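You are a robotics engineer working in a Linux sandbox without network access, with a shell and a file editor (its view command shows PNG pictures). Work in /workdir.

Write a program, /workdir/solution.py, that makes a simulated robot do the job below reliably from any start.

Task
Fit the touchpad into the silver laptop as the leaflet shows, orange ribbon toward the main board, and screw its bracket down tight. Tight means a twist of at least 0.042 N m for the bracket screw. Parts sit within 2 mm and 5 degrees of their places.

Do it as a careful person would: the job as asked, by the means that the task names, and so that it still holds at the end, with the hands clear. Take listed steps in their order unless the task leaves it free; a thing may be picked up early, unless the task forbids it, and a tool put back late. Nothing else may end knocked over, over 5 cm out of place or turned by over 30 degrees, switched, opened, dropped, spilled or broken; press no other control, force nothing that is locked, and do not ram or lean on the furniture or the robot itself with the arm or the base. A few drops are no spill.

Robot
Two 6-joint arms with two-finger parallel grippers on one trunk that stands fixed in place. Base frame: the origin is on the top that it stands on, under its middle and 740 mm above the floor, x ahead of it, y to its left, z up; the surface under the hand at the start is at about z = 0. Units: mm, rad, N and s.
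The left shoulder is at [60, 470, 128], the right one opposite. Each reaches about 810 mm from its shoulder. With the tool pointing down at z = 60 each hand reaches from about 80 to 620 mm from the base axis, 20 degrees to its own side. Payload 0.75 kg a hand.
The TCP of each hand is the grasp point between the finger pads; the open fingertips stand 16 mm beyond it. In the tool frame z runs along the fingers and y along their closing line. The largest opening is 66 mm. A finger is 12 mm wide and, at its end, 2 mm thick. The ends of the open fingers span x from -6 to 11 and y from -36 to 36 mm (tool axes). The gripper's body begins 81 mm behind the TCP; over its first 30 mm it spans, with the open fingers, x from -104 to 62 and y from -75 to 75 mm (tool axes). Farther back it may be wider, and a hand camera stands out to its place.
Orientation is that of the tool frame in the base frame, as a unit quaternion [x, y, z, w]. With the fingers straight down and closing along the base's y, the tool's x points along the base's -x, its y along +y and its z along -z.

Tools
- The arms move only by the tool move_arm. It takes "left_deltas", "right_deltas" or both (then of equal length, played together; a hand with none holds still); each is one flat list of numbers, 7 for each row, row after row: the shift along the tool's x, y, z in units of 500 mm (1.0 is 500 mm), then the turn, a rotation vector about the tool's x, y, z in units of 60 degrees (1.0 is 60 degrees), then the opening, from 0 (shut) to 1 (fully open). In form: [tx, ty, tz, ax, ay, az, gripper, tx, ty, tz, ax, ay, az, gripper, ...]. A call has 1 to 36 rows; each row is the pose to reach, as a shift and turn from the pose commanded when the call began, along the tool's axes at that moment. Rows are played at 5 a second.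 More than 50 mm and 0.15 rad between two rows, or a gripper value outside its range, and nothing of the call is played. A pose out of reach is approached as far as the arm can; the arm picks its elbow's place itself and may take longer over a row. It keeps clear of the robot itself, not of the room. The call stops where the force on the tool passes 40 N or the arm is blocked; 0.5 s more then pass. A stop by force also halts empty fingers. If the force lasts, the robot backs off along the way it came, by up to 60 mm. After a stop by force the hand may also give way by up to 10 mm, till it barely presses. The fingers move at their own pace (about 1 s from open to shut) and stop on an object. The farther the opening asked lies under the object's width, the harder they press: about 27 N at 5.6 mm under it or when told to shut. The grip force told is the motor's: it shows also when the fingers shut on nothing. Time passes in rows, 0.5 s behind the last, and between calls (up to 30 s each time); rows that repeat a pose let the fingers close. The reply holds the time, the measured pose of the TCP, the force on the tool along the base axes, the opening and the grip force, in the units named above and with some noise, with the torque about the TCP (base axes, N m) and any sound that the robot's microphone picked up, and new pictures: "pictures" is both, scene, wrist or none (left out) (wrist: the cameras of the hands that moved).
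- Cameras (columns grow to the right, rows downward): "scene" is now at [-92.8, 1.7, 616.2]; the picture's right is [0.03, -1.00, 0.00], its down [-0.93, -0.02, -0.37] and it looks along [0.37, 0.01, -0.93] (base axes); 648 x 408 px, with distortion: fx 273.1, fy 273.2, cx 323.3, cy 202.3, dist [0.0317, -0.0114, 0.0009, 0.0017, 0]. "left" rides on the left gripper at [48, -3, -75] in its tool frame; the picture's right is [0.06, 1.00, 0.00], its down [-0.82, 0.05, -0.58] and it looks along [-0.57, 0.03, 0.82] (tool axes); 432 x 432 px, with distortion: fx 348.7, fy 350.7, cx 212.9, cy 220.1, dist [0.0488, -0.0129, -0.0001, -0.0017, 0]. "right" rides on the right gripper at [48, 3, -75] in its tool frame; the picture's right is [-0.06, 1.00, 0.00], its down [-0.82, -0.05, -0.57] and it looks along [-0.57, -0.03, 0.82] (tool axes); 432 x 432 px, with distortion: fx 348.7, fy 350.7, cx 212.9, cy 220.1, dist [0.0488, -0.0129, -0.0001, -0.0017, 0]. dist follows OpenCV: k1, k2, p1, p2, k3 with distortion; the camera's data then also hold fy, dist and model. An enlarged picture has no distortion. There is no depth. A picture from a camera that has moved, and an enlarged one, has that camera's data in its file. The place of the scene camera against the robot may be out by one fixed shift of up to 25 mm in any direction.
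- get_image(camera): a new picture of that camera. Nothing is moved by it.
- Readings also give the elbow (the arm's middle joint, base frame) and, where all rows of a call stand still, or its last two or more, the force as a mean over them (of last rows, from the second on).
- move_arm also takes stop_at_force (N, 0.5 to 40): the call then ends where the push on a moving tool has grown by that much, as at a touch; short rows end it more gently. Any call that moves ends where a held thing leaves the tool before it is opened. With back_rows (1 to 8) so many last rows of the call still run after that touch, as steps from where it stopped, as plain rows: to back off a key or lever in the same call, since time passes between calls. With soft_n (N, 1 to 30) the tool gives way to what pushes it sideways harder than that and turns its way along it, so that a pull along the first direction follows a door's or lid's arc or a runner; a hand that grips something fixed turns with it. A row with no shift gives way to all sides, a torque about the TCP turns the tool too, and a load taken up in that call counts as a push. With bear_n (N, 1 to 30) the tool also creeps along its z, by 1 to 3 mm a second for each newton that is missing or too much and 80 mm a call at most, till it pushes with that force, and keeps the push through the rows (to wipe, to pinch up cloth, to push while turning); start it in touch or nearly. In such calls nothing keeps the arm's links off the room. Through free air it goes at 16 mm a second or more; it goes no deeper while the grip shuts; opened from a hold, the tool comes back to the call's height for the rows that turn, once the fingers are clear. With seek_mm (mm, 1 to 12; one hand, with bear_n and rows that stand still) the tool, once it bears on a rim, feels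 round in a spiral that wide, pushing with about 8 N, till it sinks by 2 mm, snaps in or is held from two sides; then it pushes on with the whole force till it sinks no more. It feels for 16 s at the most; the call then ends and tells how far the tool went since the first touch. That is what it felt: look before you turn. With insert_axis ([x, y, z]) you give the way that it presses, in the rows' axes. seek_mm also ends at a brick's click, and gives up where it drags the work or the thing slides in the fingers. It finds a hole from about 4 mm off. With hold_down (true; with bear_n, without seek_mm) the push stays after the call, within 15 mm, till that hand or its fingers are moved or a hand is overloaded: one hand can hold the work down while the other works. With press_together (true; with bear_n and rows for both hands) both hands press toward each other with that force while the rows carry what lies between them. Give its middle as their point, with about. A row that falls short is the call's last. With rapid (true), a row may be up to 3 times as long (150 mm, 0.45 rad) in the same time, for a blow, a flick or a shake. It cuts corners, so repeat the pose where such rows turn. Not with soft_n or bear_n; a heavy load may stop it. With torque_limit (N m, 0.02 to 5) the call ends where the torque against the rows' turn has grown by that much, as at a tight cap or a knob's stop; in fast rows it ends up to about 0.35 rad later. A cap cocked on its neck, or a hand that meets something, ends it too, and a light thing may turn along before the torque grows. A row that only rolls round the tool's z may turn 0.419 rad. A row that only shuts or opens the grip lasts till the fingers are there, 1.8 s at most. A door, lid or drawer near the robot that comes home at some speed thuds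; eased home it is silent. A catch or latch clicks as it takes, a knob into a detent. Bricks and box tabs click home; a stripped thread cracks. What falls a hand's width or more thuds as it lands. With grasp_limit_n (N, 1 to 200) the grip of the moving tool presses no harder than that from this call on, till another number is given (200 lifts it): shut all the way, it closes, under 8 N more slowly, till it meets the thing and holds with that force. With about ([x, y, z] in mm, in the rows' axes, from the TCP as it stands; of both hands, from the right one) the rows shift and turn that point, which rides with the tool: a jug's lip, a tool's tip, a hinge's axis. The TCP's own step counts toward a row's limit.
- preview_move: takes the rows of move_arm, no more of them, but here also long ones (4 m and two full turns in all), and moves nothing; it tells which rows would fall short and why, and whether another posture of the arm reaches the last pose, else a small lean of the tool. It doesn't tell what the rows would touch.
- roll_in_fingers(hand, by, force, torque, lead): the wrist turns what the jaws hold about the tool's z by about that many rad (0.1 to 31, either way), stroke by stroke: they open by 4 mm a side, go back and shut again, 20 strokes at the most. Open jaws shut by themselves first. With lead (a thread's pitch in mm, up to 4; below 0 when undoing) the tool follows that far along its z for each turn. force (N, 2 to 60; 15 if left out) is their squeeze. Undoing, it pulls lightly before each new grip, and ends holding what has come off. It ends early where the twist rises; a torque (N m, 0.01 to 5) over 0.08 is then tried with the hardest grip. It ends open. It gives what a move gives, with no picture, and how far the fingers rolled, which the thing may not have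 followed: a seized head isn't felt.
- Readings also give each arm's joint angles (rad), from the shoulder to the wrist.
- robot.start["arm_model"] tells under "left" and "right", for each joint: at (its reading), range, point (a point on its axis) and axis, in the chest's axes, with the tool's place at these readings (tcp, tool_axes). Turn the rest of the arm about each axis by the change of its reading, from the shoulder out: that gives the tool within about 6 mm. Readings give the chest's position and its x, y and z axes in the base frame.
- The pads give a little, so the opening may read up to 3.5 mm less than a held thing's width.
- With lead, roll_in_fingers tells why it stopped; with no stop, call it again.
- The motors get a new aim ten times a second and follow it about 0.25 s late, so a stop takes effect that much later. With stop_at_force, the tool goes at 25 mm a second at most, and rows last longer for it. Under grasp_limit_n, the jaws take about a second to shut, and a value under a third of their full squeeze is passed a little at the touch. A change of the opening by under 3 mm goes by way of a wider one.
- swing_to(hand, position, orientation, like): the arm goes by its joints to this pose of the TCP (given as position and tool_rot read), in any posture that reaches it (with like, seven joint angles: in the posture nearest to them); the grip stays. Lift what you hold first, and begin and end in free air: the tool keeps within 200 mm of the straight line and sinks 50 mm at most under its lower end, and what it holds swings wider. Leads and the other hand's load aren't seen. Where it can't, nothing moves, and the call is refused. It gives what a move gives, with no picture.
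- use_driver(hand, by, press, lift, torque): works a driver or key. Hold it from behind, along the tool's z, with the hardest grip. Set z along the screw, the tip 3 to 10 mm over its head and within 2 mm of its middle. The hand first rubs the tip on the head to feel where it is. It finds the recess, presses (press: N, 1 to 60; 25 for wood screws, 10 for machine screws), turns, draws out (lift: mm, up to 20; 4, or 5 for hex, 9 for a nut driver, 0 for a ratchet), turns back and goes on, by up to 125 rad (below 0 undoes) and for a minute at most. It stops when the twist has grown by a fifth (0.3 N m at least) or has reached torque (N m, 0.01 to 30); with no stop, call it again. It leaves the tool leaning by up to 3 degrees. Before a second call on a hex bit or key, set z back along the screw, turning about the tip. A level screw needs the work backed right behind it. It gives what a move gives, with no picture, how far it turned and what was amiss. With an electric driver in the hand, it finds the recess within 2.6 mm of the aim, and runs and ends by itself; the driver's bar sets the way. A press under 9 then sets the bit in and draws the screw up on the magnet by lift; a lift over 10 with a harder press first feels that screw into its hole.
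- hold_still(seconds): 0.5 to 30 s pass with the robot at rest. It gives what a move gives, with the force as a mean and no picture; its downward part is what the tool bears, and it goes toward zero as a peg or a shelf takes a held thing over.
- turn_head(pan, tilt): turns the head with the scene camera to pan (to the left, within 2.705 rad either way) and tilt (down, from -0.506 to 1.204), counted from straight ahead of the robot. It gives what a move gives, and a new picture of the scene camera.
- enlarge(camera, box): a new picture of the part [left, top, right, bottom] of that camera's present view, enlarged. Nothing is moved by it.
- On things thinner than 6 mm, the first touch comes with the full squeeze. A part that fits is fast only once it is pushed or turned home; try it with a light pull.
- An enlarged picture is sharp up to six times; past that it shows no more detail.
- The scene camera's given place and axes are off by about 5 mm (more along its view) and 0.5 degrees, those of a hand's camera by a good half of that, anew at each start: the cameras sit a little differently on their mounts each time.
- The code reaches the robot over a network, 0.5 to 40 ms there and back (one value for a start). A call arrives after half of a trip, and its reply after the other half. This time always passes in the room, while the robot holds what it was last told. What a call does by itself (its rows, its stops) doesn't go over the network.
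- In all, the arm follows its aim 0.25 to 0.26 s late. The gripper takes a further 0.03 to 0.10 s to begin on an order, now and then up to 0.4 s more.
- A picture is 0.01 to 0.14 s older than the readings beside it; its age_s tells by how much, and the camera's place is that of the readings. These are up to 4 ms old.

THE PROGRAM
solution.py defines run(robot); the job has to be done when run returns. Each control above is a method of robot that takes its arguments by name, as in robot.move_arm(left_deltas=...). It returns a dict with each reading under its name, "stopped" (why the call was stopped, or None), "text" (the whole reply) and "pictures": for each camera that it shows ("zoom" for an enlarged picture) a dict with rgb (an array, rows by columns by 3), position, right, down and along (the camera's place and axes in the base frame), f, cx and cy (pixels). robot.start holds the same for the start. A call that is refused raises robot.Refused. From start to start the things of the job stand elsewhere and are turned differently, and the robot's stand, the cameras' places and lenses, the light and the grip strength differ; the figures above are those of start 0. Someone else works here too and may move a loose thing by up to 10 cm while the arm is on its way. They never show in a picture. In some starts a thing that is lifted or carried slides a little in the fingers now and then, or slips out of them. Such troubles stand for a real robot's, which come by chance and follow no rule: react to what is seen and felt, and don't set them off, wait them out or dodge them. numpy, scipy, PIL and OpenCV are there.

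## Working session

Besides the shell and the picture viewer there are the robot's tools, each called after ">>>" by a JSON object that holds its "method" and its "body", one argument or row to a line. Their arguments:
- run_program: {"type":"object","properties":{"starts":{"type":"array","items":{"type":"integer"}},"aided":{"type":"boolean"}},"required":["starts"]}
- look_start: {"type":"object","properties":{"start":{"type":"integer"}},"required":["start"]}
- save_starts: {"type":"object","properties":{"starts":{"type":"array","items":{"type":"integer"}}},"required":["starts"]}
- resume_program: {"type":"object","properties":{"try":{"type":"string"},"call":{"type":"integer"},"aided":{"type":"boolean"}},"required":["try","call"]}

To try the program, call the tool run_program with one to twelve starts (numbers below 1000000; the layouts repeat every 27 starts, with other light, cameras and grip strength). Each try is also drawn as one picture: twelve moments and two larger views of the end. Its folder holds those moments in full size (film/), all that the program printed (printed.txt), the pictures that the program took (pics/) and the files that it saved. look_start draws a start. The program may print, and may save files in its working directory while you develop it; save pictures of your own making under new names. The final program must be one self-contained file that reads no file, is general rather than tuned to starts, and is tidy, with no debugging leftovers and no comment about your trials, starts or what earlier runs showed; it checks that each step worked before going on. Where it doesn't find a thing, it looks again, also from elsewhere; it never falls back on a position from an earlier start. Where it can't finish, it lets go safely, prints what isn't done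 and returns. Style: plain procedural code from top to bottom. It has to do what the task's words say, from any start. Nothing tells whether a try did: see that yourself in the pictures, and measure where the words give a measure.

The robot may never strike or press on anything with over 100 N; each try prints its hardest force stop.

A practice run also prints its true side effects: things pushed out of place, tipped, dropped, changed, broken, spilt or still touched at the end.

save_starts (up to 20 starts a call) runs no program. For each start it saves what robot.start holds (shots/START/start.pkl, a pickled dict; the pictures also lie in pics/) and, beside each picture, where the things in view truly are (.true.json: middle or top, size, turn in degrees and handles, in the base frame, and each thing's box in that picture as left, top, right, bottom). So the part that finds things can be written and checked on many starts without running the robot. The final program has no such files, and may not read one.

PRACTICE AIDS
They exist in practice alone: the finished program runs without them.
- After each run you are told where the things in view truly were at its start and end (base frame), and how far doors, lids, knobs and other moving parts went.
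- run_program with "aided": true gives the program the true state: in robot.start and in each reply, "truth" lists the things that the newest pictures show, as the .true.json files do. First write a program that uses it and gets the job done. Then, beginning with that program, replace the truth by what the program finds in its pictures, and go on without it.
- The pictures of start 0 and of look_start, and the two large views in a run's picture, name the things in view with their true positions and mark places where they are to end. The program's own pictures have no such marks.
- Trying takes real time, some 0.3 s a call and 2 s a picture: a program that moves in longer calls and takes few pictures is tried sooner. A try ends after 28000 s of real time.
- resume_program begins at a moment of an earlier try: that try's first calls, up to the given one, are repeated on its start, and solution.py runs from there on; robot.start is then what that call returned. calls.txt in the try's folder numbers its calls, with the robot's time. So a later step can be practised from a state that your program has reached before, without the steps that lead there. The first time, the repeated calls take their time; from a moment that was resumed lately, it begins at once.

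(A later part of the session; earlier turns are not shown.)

View /tmp/a.png

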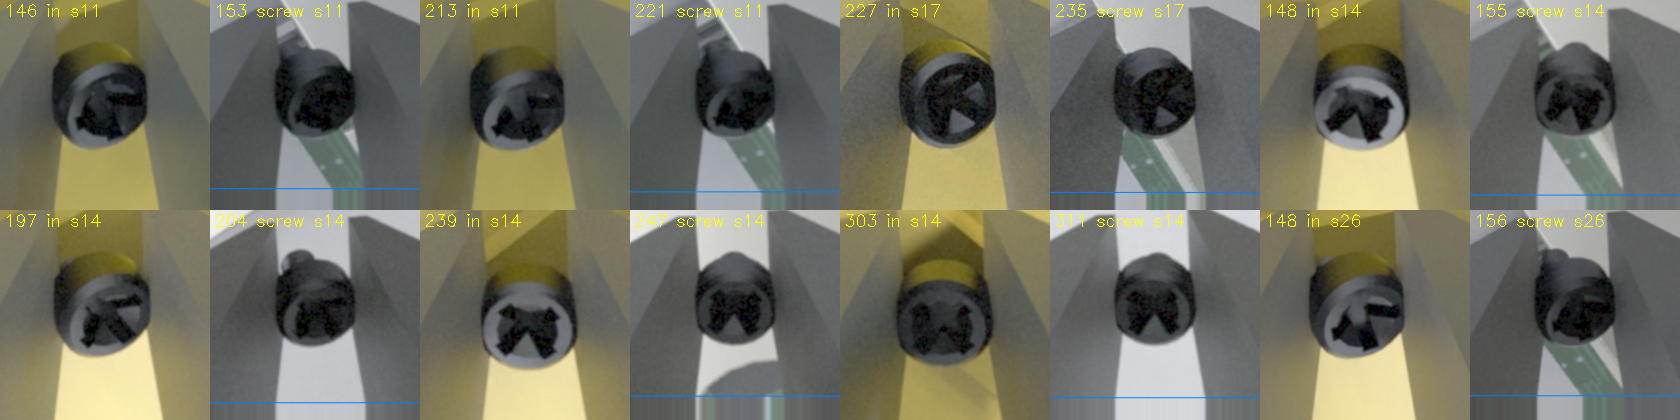

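```bash
cd /workdir; ls; wc -l src/*; cat build.sh rs.sh t.sh d.sh s.sh v.sh; cat src/a_geom.py src/b_vision.py
```

```text
__pycache__
build.sh
d.sh
exp
old
pics
rs.sh
runs
s.sh
shots
solution.py
src
start0
t.sh
tools
v.sh
   86 src/a_geom.py
  215 src/b_vision.py
   37 src/c_kin.py
  304 src/d_motion.py
  132 src/e_shapes.py
  115 src/f_look.py
   37 src/g_find.py
   94 src/h_travel.py
   59 src/i_parts.py
  120 src/j_screws.py
  147 src/k_driver.py
   26 src/kin.py
   63 src/w_run.py
   46 src/x0.py
   40 src/x_dbg.py
    5 src/x_exp.py
 1526 total
#!/bin/bash
# build.sh [extra.py]: debugging build
cd /workdir; cat src/[a-w]_*.py src/x_dbg.py src/x_exp.py $1 > solution.py; python3 tools/undef.py solution.py
#!/bin/bash
# rs.sh RUN CALL exp.py : debug build that resumes
cd /workdir; python3 tools/resume.py $1 $2 > /tmp/res.py; cat $3 >> /tmp/res.py; ./build.sh /tmp/res.py
#!/bin/bash
# t.sh RUNNO : troubles of each start
cd /workdir; for d in $(ls -d runs/$1_start* | sort -V); do grep 'TROUBLE' $d/dbg.txt | sed 's/TROUBLE //' | cut -c1-130 | uniq -f2 -c | sed "s/^ */${d#*start} /"; done
#!/bin/bash
# d.sh RUN FROMCALL WIDTH [TOCALL]
awk -v n=${2:-0} -v m=${4:-99999} '{x=substr($1,2)+0} x>=n && x<=m' /workdir/runs/$1/dbg.txt | grep -v '   after\| tile ' | sed "s/\.0\b//g; s/  */ /g; s/\[ /[/g; s/ \]/]/g; s/\b0\././g" | cut -c1-${3:-200}
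#!/bin/bash
# s.sh RUN 'step name' NLINES WIDTH
cd /workdir; n=$(grep -m1 "STEP $2" runs/$1/dbg.txt | sed 's/\[//; s/ .*//'); ./d.sh $1 ${n:-99999} ${4:-150} | head -${3:-60}
#!/bin/bash
# v.sh RUN SLICE COLS
cd /workdir; python3 - <<F
from tools.vz import *
S=shots('$1'); S=${2:-S}; show(S,${3:-4},${4:-1},gamma=.7)
F
import cv2
import numpy as np
from scipy.spatial import ConvexHull
from scipy.spatial.transform import Rotation


class Trouble(Exception):
    """A step did not work; the text tells what was seen or felt."""


def need(condition, trouble):
    if not condition:
        raise Trouble(trouble)


# ---------------------------------------------------------------- poses (4 x 4, mm and rad)


def pose(shift=(0, 0, 0), turn=(0, 0, 0)):
    T = np.eye(4)
    T[:3, :3] = cv2.Rodrigues(np.array(turn, float))[0]
    T[:3, 3] = shift
    return T


def at(x=0.0, y=0.0, z=0.0, yaw=0.0):
    return pose((x, y, z), (0, 0, yaw))


def inv(T):
    return np.linalg.inv(T)


def apply(T, points):
    return np.asarray(points, float) @ T[:3, :3].T + T[:3, 3]


def turn_of(T):
    return Rotation.from_matrix(T[:3, :3]).as_rotvec()


def yaw_of(T):
    return float(np.arctan2(T[1, 0], T[0, 0]))


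def tilt_of(T):
    return float(np.arccos(min(1.0, abs(T[2, 2]))))


def wrap(angle, period=2 * np.pi):
    return (angle + period / 2) % period - period / 2


def norm(v):
    return float(np.linalg.norm(v))


def gap(A, B):
    """Shift and turn, along the outer frame's axes, that lead from pose A to pose B."""
    return np.r_[B[:3, 3] - A[:3, 3], turn_of(B[:3, :3] @ A[:3, :3].T)]


def over(T, x=0.0, y=0.0, z=0.0, yaw=0.0, lean=0.0):
    """The pose of a hand that points down at a place given in the frame T."""
    return T @ at(x, y, z, yaw) @ pose(turn=(0, np.pi + lean, 0))


def level(T, z):
    return at(T[0, 3], T[1, 3], z, yaw_of(T))


def raised(T, height):
    return at(z=max(0, height - T[2, 3])) @ T


def along_sight(T, view, z):
    """The pose at height z that looks, from the view, to be at the same place as T."""
    ray = T[:3, 3] - view["pose"][:3, 3]
    return pose(ray * (z - T[2, 3]) / ray[2]) @ T


def apart(A, B):
    """The distance between two poses as seen from above."""
    return norm((B - A)[:2, 3])


# ---------------------------------------------------------------- finding outlines in pictures
#
# An outline is an array with one row for each edge point: its place (3), the edge's direction (3), the way out
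# of the shape (3), the colour mix that is greater inside than outside (3) and the height of the wall below it.

LIGHT = np.array([1, 1, 1]) / 3
WARM = np.array([1.0, 0, -1.0])
BRASS = np.array([0.5, 0, -1.0])
GREEN = np.array([-1.0, 2.0, -1.0])
ANY = np.zeros(3)


def line(a, b, colour, wall=0.0, step=1.5):
    """An edge from a to b, with the inside on its left."""
    a, b = np.array(a, float), np.array(b, float)
    count = max(1, round(norm(b - a) / step))
    along = (b - a) / norm(b - a)
    places = a + np.outer((np.arange(count) + 0.5) / count, b - a)
    return np.c_[places, np.tile(np.r_[along, along[1], -along[0], 0, colour, wall], (count, 1))]


def rectangle(x0, x1, y0, y1, z, colour, wall=0.0, cut=0.7, step=1.5):
    sides = [((x0 + cut, y0), (x1 - cut, y0)), ((x1, y0 + cut), (x1, y1 - cut)),
             ((x1 - cut, y1), (x0 + cut, y1)), ((x0, y1 - cut), (x0, y0 + cut))]
    return np.vstack([line((*a, z), (*b, z), colour, wall, step) for a, b in sides])


def circle(x, y, z, radius, colour, wall=0.0, count=24, hole=False):
    a = np.arange(count) * 2 * np.pi / count
    out = np.c_[np.cos(a), np.sin(a), 0 * a]
    along = np.c_[-np.sin(a), np.cos(a), 0 * a]
    sign = -1 if hole else 1
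    return np.c_[out * radius + (x, y, z), sign * along, sign * out, np.tile(np.r_[colour, wall], (count, 1))]


def seen_from(eye, points):
    return (points - eye)[:, :2] / (eye - points)[:, 2:]


def silhouette(corners, eye, colour, hiders=(), step=1.0):
    """The outline that a convex body shows to an eye above it, where other convex bodies don't cover it."""
    hull = corners[ConvexHull(seen_from(eye, corners)).vertices]
    outline = np.vstack([line(a, b, colour, step=step) for a, b in zip(hull, np.roll(hull, 1, 0))])
    outline[:, 6:9] = outline[:, :3] - corners.mean(0)
    for hider in hiders:
        sides = ConvexHull(seen_from(eye, hider)).equations
        outline = outline[(seen_from(eye, outline[:, :3]) @ sides[:, :2].T + sides[:, 2] > 0).any(1)]
    return outline


def moved(outline, T):
    turned = [outline[:, k:k + 3] @ T[:3, :3].T for k in (3, 6)]
    return np.hstack([apply(T, outline[:, :3]), *turned, outline[:, 9:]])


def project(view, points):
    """Pixels and depths of points that are given in the frame in which the view has its pose."""
    local = apply(inv(view["pose"]), points)
    depth = np.maximum(local[..., 2], 1.0)
    return local[..., :2] / depth[..., None] * view["f"] + (view["cx"], view["cy"]), depth


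def on_plane(view, pixel, z):
    ray = view["pose"][:3, :3] @ ((pixel[0] - view["cx"]) / view["f"], (pixel[1] - view["cy"]) / view["f"], 1)
    return view["pose"][:3, 3] + ray * (z - view["pose"][2, 3]) / ray[2]


def sample(image, pixels, border=cv2.BORDER_REPLICATE):
    grid = np.clip(pixels, -1e4, 1e4).astype(np.float32)
    if grid.ndim == 2:
        return cv2.remap(image, grid[None], None, cv2.INTER_LINEAR, borderMode=border)[0]
    return cv2.remap(image, grid, None, cv2.INTER_LINEAR, borderMode=border)


def make_view(picture, camera):
    rgb = cv2.GaussianBlur(np.asarray(picture["rgb"], np.float32), (0, 0), 0.8)
    clear = np.zeros(rgb.shape[:2], np.uint8)
    clear[3:-3, 3:-3] = 255
    return dict(rgb=rgb, clear=clear, pose=camera, f=picture["f"], cx=picture["cx"], cy=picture["cy"])


def hide(view, corners, margin=2):
    """Marks what lies behind a convex body as not seen."""
    hull = cv2.convexHull(np.clip(project(view, corners)[0], -3e4, 3e4).round().astype(np.int32))
    cv2.fillPoly(view["clear"], [hull], 0)
    cv2.polylines(view["clear"], [hull], True, 0, 2 * int(margin) + 1)


def is_clear(view, pixels):
    return sample(view["clear"], pixels, cv2.BORDER_CONSTANT) == 255


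def outward(along, out):
    normals = along[:, ::-1] * (1, -1) / (np.linalg.norm(along, axis=1)[:, None] + 1e-9)
    return normals * np.where((normals * out).sum(1) < 0, -1, 1)[:, None]


def lay_out(view, outline, T):
    """Where an outline at pose T shows: points, pixels, outward normals, doubt (pixels) and what is in sight.

    Where the wall under an edge faces the camera, the edge may show anywhere on that wall."""
    points = outline[:, :3].copy()
    pixels = project(view, apply(T, points))[0]
    along = project(view, apply(T, points + 0.05 * outline[:, 3:6]))[0] - pixels
    out = project(view, apply(T, points + 0.05 * outline[:, 6:9]))[0] - pixels
    normals = outward(along, out)
    foot = project(view, apply(T, points - np.outer(outline[:, 12], (0, 0, 1))))[0]
    doubt = np.maximum(((foot - pixels) * normals).sum(1), 0) / 2
    points[:, 2] -= (doubt > 0) * outline[:, 12] / 2
    pixels = project(view, apply(T, points))[0]
    return points, pixels, normals, doubt, is_clear(view, pixels)


def find_edges(view, pixels, normals, colours, reach, least=0.03):
    """Looks along each normal for the step in colour; gives its distance in pixels, nan where there is none."""
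    steps = np.arange(-np.ceil(reach) - 1.5, np.ceil(reach) + 1.6, 0.5)
    spots = pixels[:, None] + normals[:, None] * steps[:, None]
    side = normals[:, None, ::-1] * (1, -1)
    rgb = sum(sample(view["rgb"], spots + k * side) for k in (-1, 0, 1)) / 3
    fall = (rgb[:, :-4] - rgb[:, 4:]) / 2
    fall = np.where(colours.any(1)[:, None], (fall * colours[:, None]).sum(2), np.sqrt((fall ** 2).mean(2)))
    steps = steps[2:-2]
    contrast = fall / (rgb.mean(2)[:, 2:-2] + 20) * is_clear(view, spots[:, 2:-2])
    peak = (fall[:, 1:-1] >= fall[:, :-2]) & (fall[:, 1:-1] > fall[:, 2:]) & (contrast[:, 1:-1] > least)
    merit = peak * np.sqrt(np.abs(contrast[:, 1:-1])) * np.exp(-0.7 * (steps[1:-1] / reach) ** 2)
    rows, best = np.arange(len(pixels)), merit.argmax(1) + 1
    a, b, c = fall[rows, best - 1], fall[rows, best], fall[rows, best + 1]
    found = steps[best] + 0.25 * (a - c) / np.minimum(a - 2 * b + c, -1e-6)
    return np.where(merit.max(1) > 0, found, np.nan)


def fit(sights, T, slack, reach=3.0, prior=None):
    """Moves a thing from pose T onto its edges in the sights (view, outline), looking up to reach (mm) away.

    slack tells how far the pose may lie from the prior, along and about its own axes (mm, rad). Gives the
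    pose, the share of the points in sight that met an edge, and the pose's information matrix."""
    prior = T if prior is None else prior
    stiffness = np.diag(1 / np.square(slack))
    share, information = 0.0, stiffness
    for shrink in (1, 0.7, 0.4, 0.2, 0.1, 0):
        matches, in_sight = [], 0
        for view, outline in sights:
            points, pixels, normals, doubt, seen = lay_out(view, outline, T)
            if seen.sum() < 3:
                continue
            scale = view["f"] / np.median(project(view, apply(T, points[seen]))[1])
            span = max(2.5, 0.15 * scale, reach * shrink * scale)
            seen &= doubt < span
            if not seen.any():
                continue
            in_sight += seen.sum()
            offset = find_edges(view, pixels[seen], normals[seen], outline[seen, 9:12], span)
            use = np.flatnonzero(seen)[np.isfinite(offset)]
            target = (pixels[use] * normals[use]).sum(1) + offset[np.isfinite(offset)]
            noise = np.hypot(max(0.35, 0.04 * scale, reach * shrink * scale / 4), doubt[use])
            matches.append((view, points[use], normals[use], target, noise))
        if sum(len(match[1]) for match in matches) < 8:
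            return T, 0.0, stiffness
        for _ in range(4):
            slopes, misses = [], []
            for view, points, normals, target, noise in matches:
                M = inv(view["pose"]) @ T
                local = apply(M, points)
                flat = local[:, :2] / local[:, 2:]
                pull = np.c_[normals, -(normals * flat).sum(1)] * view["f"] / local[:, 2:] @ M[:3, :3]
                slopes.append(np.c_[pull, np.cross(points, pull)] / noise[:, None])
                misses.append((target - ((flat * view["f"] + (view["cx"], view["cy"])) * normals).sum(1)) / noise)
            slopes, misses = np.vstack(slopes), np.concatenate(misses)
            weighted = slopes.T / (1 + (misses / 2.5) ** 2) ** 2
            information = weighted @ slopes / 4 + stiffness
            home = gap(np.eye(4), inv(T) @ prior)
            step = np.linalg.solve(information, weighted @ misses / 4 + stiffness @ home)
            T = T @ pose(step[:3], step[3:])
        share = (np.abs(misses) < 2.5).sum() / max(in_sight, 20)
    return T, float(share), information


def doubled(x, y):
    """Directions at twice their angle, so that opposite ones agree."""
    return np.stack([x * x - y * y, 2 * x * y], -1)


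def search(view, outline, T, radius, yaws, cell=1.0):
    """The pose in the plane of T, within radius and at one of the yaws, where the outline matches best; its score."""
    size = int(np.hypot(*outline[:, :2].T).max() / cell * 1.15) + 3
    half = size + int(radius / cell)
    x, y = np.meshgrid(*[np.arange(-half, half + 1) * cell] * 2)
    pixels, depth = project(view, apply(T, np.dstack([x, y, 0 * x])))
    soft = cv2.GaussianBlur(view["rgb"], (0, 0), max(0.3, 0.4 * cell * view["f"] / max(depth[half, half], 50)))
    flat = cv2.GaussianBlur(np.log(sample(soft, pixels) + 20), (0, 0), 1.5)
    clear = cv2.erode(is_clear(view, pixels).astype(np.uint8), np.ones((3, 3), np.uint8))
    dy, dx = np.gradient(flat, axis=(0, 1))
    fields = []
    for colour in np.unique(outline[:, 9:12], axis=0):
        slope = np.dstack([dx @ colour, dy @ colour]) if colour.any() else doubled(dx, dy).mean(2)
        slope *= (clear / (np.linalg.norm(slope, axis=2) + (0.04 if colour.any() else 0.04 ** 2)))[..., None]
        fields.append((colour.any(), (outline[:, 9:12] == colour).all(1), slope.astype(np.float32)))
    eye = apply(inv(T), view["pose"][:3, 3])
    best = (-np.inf, T)
    for yaw in yaws:
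        rays = apply(at(yaw=yaw), [outline[:, :3] + 0.05 * way for way in (0, outline[:, 3:6], outline[:, 6:9])]) - eye
        points, along, out = (eye - rays * eye[2] / rays[..., 2:])[..., :2]
        out = outward(along - points, out - points)
        cells = np.clip((points / cell).round().astype(int) + size, 0, 2 * size)
        score = 0
        for signed, chosen, slope in fields:
            stamp = np.zeros((2 * size + 1, 2 * size + 1, 2), np.float32)
            np.add.at(stamp, (cells[chosen, 1], cells[chosen, 0]), (-out if signed else doubled(*out.T))[chosen])
            score = score + cv2.matchTemplate(slope, stamp, cv2.TM_CCORR) / len(outline)
        _, top, _, (column, row) = cv2.minMaxLoc(score)
        if top > best[0]:
            best = (top, T @ at((column + size - half) * cell, (row + size - half) * cell, 0, yaw))
    return best[1], best[0]
```

```bash
cd /workdir; cat src/c_kin.py src/d_motion.py
```

```text
# ---------------------------------------------------------------- the arms' kinematics

JOINTS = [0, 1, 3, 4, 5, 6]


def read_chain(start, hand):
    model = start["arm_model"][hand]
    chest = np.array(start["chest position"]).round()
    axes = np.array(model["axis"], float)[JOINTS]
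    tool = pose(model["tcp"] + chest, turn_of(np.array(model["tool_axes"]).T))
    return dict(at=np.array(model["at"])[JOINTS], points=np.array(model["point"])[JOINTS] + chest,
                axes=axes / np.linalg.norm(axes, axis=1)[:, None], tool=tool, range=np.array(model["range"])[JOINTS])


def forward(chain, angles):
    """The tool's pose at these joint angles, and its Jacobian."""
    T, axes, points = np.eye(4), [], []
    for axis, point, change in zip(chain["axes"], chain["points"], angles - chain["at"]):
        axes.append(T[:3, :3] @ axis)
        points.append(apply(T, point))
        joint = pose(turn=axis * change)
        joint[:3, 3] = point - joint[:3, :3] @ point
        T = T @ joint
    T = T @ chain["tool"]
    return T, np.vstack([np.cross(axes, T[:3, 3] - points).T, np.transpose(axes)])


def backward(chain, T, angles):
    for _ in range(40):
        now, jacobian = forward(chain, angles)
        step = np.linalg.lstsq(jacobian, gap(now, T), rcond=None)[0]
        angles = angles + step * min(1, 0.3 / (np.abs(step).max() + 1e-12))
        if np.abs(step).max() < 1e-5:
            break
    return angles


# ---------------------------------------------------------------- moving an arm
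#
# An arm is a dict. Its "angles" are the joint readings, and the true angles differ from them by "offset" and by
# a sag that grows with reach. Friction makes each joint stop short of its aim: "lag" holds the middle and the
# half width of that dead band, learnt from every move, so that the aim can be set just beyond the goal.

OPEN = 66.0
FINGERTIP = 15.0
ROLL_LIMIT = 3.0
JOINT_STIFFNESS = 3e5


def read_pose(reply, hand):
    return pose(reply[hand + "_position"], Rotation.from_quat(reply[hand + "_tool_rot"]).as_rotvec())


def camera_pose(picture):
    return pose(picture["position"], turn_of(np.c_[picture["right"], picture["down"], picture["along"]]))


def make_arm(robot, hand):
    start = robot.start
    arm = dict(robot=robot, hand=hand, chain=read_chain(start, hand), aim=read_pose(start, hand), opening=OPEN,
               holds=None, lens=start["pictures"][hand], trim=np.zeros(6), offset=np.zeros(11),
               offset_spread=np.diag(np.square([0.02, 0.015, 0.015, 0.05, 0.03, 0.06, 0.01, 0.005, 20, 20, 3])),
               lag=np.array([[0, 2.5], [-5, 11], [0, 7], [8, 3], [0, 3], [0, 3]]) / 1000,
               lag_spread=np.tile(np.diag([0.005, 0.003]) ** 2, (6, 1, 1)))
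    arm["mount"] = at(z=-FINGERTIP) @ inv(arm["aim"]) @ camera_pose(arm["lens"])
    take_readings(arm, start)
    return arm


def take_readings(arm, reply):
    hand = arm["hand"]
    angles = np.array(reply[hand + "_joint angles"])[JOINTS]
    T, jacobian = forward(arm["chain"], angles)
    weight = 1 / np.repeat([0.06, 0.0012], 3)
    rows = np.vstack([jacobian * weight[:, None], np.eye(6) / 0.0006])
    wanted = np.r_[gap(T, read_pose(reply, hand)) * weight, np.zeros(6)]
    arm.update(angles=angles + np.linalg.lstsq(rows, wanted, rcond=None)[0], reply=reply,
               width=reply[hand + "_gripper_width"], force=np.array(reply[hand + "_wrist_force"]))


def offset_basis(arm, angles):
    """How the true joint angles depend on the six joint offsets and the two sags."""
    levers = -forward(arm["chain"], angles)[1][2] / 450
    return np.c_[np.eye(6), np.diag(levers)[:, 1:3]]


def tip_at(arm, angles):
    """The true pose of the point between the fingertips, on the tool's axis."""
    true = angles + offset_basis(arm, angles) @ arm["offset"][:8]
    return pose(arm["offset"][8:]) @ forward(arm["chain"], true)[0] @ at(z=FINGERTIP)


def tip(arm):
    return tip_at(arm, arm["angles"])


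def jacobian_at(arm, point):
    """How a point that rides with the hand shifts and turns with each joint."""
    tool, jacobian = forward(arm["chain"], arm["angles"] + arm["offset"][:6])
    jacobian[:3] += np.cross(jacobian[3:].T, point - arm["offset"][8:] - tool[:3, 3]).T
    return jacobian


def angles_for(arm, T, near):
    tool = pose(-arm["offset"][8:]) @ T @ at(z=-FINGERTIP)
    true = backward(arm["chain"], tool, near + arm["offset"][:6])
    angles = true - offset_basis(arm, true - arm["offset"][:6]) @ arm["offset"][:8]
    angles[5] = np.clip(wrap(angles[5]), -ROLL_LIMIT, ROLL_LIMIT)
    return angles


def bearing(arm, T):
    """The direction from the shoulder to a pose: the yaw that the hand has there when its wrist is not rolled."""
    x, y = T[:2, 3] - arm["chain"]["points"][0, :2]
    return float(np.arctan2(y, x))


def lose_aim(arm):
    """After a call that moved the aim by itself, takes the aim to be where the arm rests."""
    lag = 0 if "now the measured one" in arm["reply"]["text"] else arm["lag"][:, 0]
    arm["aim"] = forward(arm["chain"], arm["angles"] + lag)[0]
    arm["lag_spread"][:, 0, 0] += 0.008 ** 2


def learn_lag(arm, before, wanted):
    lag = backward(arm["chain"], arm["aim"], arm["angles"]) - arm["angles"]
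    moved = arm["angles"] - before
    drift = 0.0004 + 0.01 * min(norm(moved[:5]), 0.6)
    for j, spread in enumerate(arm["lag_spread"]):
        spread += np.diag([drift, drift / 2]) ** 2
        sliding = abs(moved[j]) > 0.002
        row = np.array([1, np.sign(moved[j] if sliding else wanted[j] - before[j])])
        surprise = lag[j] - row @ arm["lag"][j]
        if sliding or surprise * row[1] > 0:
            gain = spread @ row / (row @ spread @ row + 0.003 ** 2)
            arm["lag"][j] += gain * surprise
            spread -= np.outer(gain, row @ spread)
    arm["trim"] = np.zeros(6)
    arm["lag"][:, 1] = np.clip(arm["lag"][:, 1], 0.001, [0.005, 0.02, 0.016, 0.005, 0.007, 0.005])


def rows_for(arm, aims):
    """A row for each aim (a pose of the tool as the motors read it)."""
    rows, turn = [], np.zeros(3)
    for aim in aims:
        step = inv(arm["aim"]) @ aim
        short = turn_of(step)
        long = short - 2 * np.pi * short / (norm(short) + 1e-9)
        turn = long if norm(short) > 0.3 and norm(long - turn) < norm(short - turn) else short
        rows += [*(step[:3, 3] / 500), *(turn / (np.pi / 3)), np.clip(arm["opening"] / OPEN, 0, 1)]
    return {arm["hand"] + "_deltas": [float(v) for v in rows]}


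def send(arm, aims, **options):
    """Plays the aims. Tells whether all were played in full."""
    reply = arm["robot"].move_arm(**rows_for(arm, aims), **options)
    take_readings(arm, reply)
    whole = not reply["stopped"] and "out of reach" not in reply["text"]
    arm["aim"] = aims[-1]
    if not whole:
        dbg('STOP', notes(reply), tip(arm)[:3, 3], arm['force'])  # DBG
        lose_aim(arm)
    thing = arm["holds"]
    if thing and ("left the tool" in reply["text"] or arm["width"] < thing["width"] / 2):
        thing.update(pose=level(tip(arm) @ thing["held"], 10), dropped=True)
        arm["holds"] = None
        raise Trouble(f"the {thing['name']} slipped out of the fingers")
    return whole


def reaches(arm, poses):
    """Tells whether the fingertips can go through the poses, with some room toward the arm's own shoulder."""
    angles = angles_for(arm, poses[0], arm["angles"])
    aims = [arm["aim"] @ at(yaw=part * (angles[5] - arm["angles"][5])) for part in (0.25, 0.5, 0.75, 1)]
    for T in poses:
        inward = np.r_[arm["chain"]["points"][0, :2] - T[:2, 3], 0]
        for room in (0, 6):
            angles = angles_for(arm, pose(room * inward / norm(inward)) @ T, angles)
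            aims.append(forward(arm["chain"], angles)[0])
    return "would fall short" not in arm["robot"].preview_move(**rows_for(arm, aims))["text"]


def follow(arm, path, learn=True, **options):
    """Takes the joints through a list of angles, each aim set beyond its goal by the joint's lag."""
    before = arm["angles"]
    steps = np.diff([before, *path], axis=0)
    beyond = arm["lag"][:, 0] + arm["lag"][:, 1] * np.clip(steps * len(path) / 0.0008, -1, 1)
    whole = send(arm, [forward(arm["chain"], angles)[0] for angles in path + beyond], **options)
    if learn and whole:
        learn_lag(arm, before, path[-1])
    return whole


def line_of_poses(arm, start, goal, speed):
    """A pose for each row of a straight move at up to speed (mm/s). The wrist rolls the way that it has room."""
    roll = angles_for(arm, goal, arm["angles"])[5] - angles_for(arm, start, arm["angles"])[5]
    way = gap(start, goal @ at(yaw=-roll))
    turn = max(norm(way[3:] + roll * T[:3, 2]) for T in (start, goal))
    count = int(np.ceil(1.5 * max(norm(way[:3]) / (speed * 0.2), turn / 0.12, 0.1)))
    parts = np.arange(1, count + 1) / count
    return [pose(start[:3, 3] + part * way[:3], turn_of(pose(turn=part * way[3:]) @ start)) @ at(yaw=part * roll)
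            for part in parts ** 2 * (3 - 2 * parts)]


def move(arm, goal, speed=150.0, **options):
    """Takes the fingertips to a pose along a straight line. Tells whether nothing stopped them."""
    path = [arm["angles"]]
    for T in line_of_poses(arm, tip(arm), goal, speed):
        path.append(angles_for(arm, T, path[-1]))
    return all(follow(arm, piece, **options) for piece in np.array_split(path[1:], (len(path) + 34) // 36))


def settle(arm, goal, across=0.3, height=0.4, turn=0.012, point=(0, 0, 0), tries=25):
    """Nudges the arm until a point that rides with the fingertips rests at its goal. Tells whether it does."""
    for _ in range(tries):
        now = tip(arm)
        miss = gap(now @ pose(point), goal @ pose(point))
        if norm(miss[:2]) < across and abs(miss[2]) < height and np.abs(miss[3:]).max() < turn:
            return True
        jacobian = jacobian_at(arm, apply(now, point))
        step = np.linalg.solve(jacobian, miss)
        step[3:] *= np.abs(step[3:]) > 0.6 * turn
        step[:3] = np.linalg.solve(jacobian[:3, :3], miss[:3] - jacobian[:3, 3:] @ step[3:])
        if not follow(arm, [arm["angles"] + step * min(1, 0.04 / norm(step))]):
            break
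    return False


def rise_of(jacobian, elbow):
    """The change of the joints that lifts a point by 1 mm.

    A nearly straight arm would hardly turn its shoulder for that, so it is made to, and the wrist makes up for it."""
    rise = inv(jacobian)[:, 2]
    if elbow < 1.1:
        rise -= (0.0035 + rise[1]) * np.r_[0, 1, np.linalg.solve(jacobian[:3, 2:5], -jacobian[:3, 1]), 0]
    return rise


def tap(arm, place, end, push, gain=0.4):
    """Lifts an end (a pose in the hand) and sets it down on a place, aiming push below it. Gives the miss.

    The same long way down each time leaves the joints with the same lag, so a trim can take up a share (gain) of
    the miss: sideways by the wrist, and in height if the tap is aimed to end in the air."""
    jacobian = jacobian_at(arm, (tip(arm) @ end)[:3, 3])
    rise, height = rise_of(jacobian, arm["angles"][2]), gap(place, tip(arm) @ end)[2]
    goal = angles_for(arm, place @ inv(end), arm["angles"]) + arm["trim"]
    path = [arm["angles"] + max(1, z - height) * rise for z in (5, 11)]
    follow(arm, path + [goal + z * rise for z in (16, 17, *np.linspace(13, -push, 5))], learn=False)
    miss = gap(place, tip(arm) @ end)[:3]
    arm["trim"][3:5] -= gain * np.linalg.solve(jacobian[:2, 3:5], np.clip(miss[:2], -4, 4))
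    if push < -3:
        arm["trim"] -= gain * (miss[2] + push) * rise
    dbg('tap', push, miss, arm['force'][2], tilt_of(tip(arm)) * 57.3)  # DBG
    return miss


def feel(arm, place, end):
    """Taps lower and lower, until a flat place has twice held the end back. Gives the height at which it does."""
    for gain in (0.8, 0.5, 0.5, 0.5):
        if abs(tap(arm, place, end, -4, gain)[2] - 4) < 1.5 - gain:
            break
    push, touches = 1.0, [np.inf]
    for _ in range(12):
        height = tap(arm, place, end, push)[2]
        if height + push > 0.7:
            if min(abs(height - touch) for touch in touches) < 0.25:
                return place[2, 3] + height
            touches.append(height)
        push = 1.6 - height
    raise Trouble("the hand felt nothing firm under it")


def sink(arm, mouth, end, least, play, tries=20):
    """Taps until the end of the held thing sinks by least, within play of a hole's axis. Tells whether it did."""
    for k in range(tries):
        aside = at(yaw=2.4 * k)[:3, 0] * 0.3 * np.sqrt(max(0, k - 2))
        trim = arm["trim"].copy()
        miss = tap(arm, pose(aside) @ mouth, end, least + 1.2) + aside
        if norm(miss[:2]) < play and miss[2] < -least:
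            arm["trim"] = trim
            return True
    return False


def grip(arm, opening):
    arm["opening"] = opening
    send(arm, [arm["aim"]] * 2)


def hold(arm, thing):
    thing["held"] = inv(tip(arm)) @ thing["pose"]
    thing["held"][1, 3] = 0
    arm["holds"] = thing


def end_in_hand(arm):
    """The lower end of the held screw or screwdriver, with axes that stand upright when the hand points down."""
    return over(pose(apply(arm["holds"]["held"], (0, 0, -arm["holds"]["length"]))))


def grab(arm, thing):
    grip(arm, 0)
    dbg('grab', thing['name'], arm['width'], gap(np.eye(4), inv(tip(arm)) @ over(thing["pose"])) * DEG)  # DBG
    if abs(arm["width"] - thing["width"]) > 1 + thing["width"] / 15:
        grip(arm, thing["width"] + 12)
        raise Trouble(f"the fingers did not get hold of the {thing['name']}")
    hold(arm, thing)


def release(arm, opening):
    thing, arm["holds"] = arm["holds"], None
    thing["pose"] = tip(arm) @ thing["held"]
    grip(arm, opening)


def press(arm, force):
    """Moves each joint's aim on by as much as the joint gives under a force (N) from below."""
    aim = backward(arm["chain"], arm["aim"], arm["angles"])
    load = -jacobian_at(arm, tip(arm)[:3, 3])[2] * force / JOINT_STIFFNESS
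    send(arm, [forward(arm["chain"], aim + part * load)[0] for part in (0.4, 0.7, 1)])


def roll(arm, angle, step=0.41, **options):
    """Rolls the wrist to an angle, by step in each row."""
    turn = np.clip(angle - arm["angles"][5], -34 * step, 34 * step)
    send(arm, [arm["aim"] @ at(yaw=yaw) for yaw in np.linspace(0, turn, int(abs(turn) / step) + 2)[1:]], **options)


def twist(arm, angle, point, place):
    """Rolls the wrist to an angle, and bends it so that a point beside its axis comes to a place and stays there."""
    aim, angles, aims = backward(arm["chain"], arm["aim"], arm["angles"]), arm["angles"].copy(), []
    wrist = jacobian_at(arm, apply(tip(arm), point))[:2, 3:5]
    for angles[5] in np.linspace(angles[5], angle, 37)[1:]:
        miss = (place[:3, 3] - apply(tip_at(arm, angles), point))[:2]
        step = np.linalg.solve(wrist, np.clip(miss, -0.6, 0.6))
        angles[3:5] += step
        aim[3:] = angles[3:] + arm["lag"][3:, 0] + arm["lag"][3:, 1] * np.clip(np.r_[step, 1] / 0.0005, -1, 1)
        aims.append(forward(arm["chain"], aim)[0])
    send(arm, aims)
```

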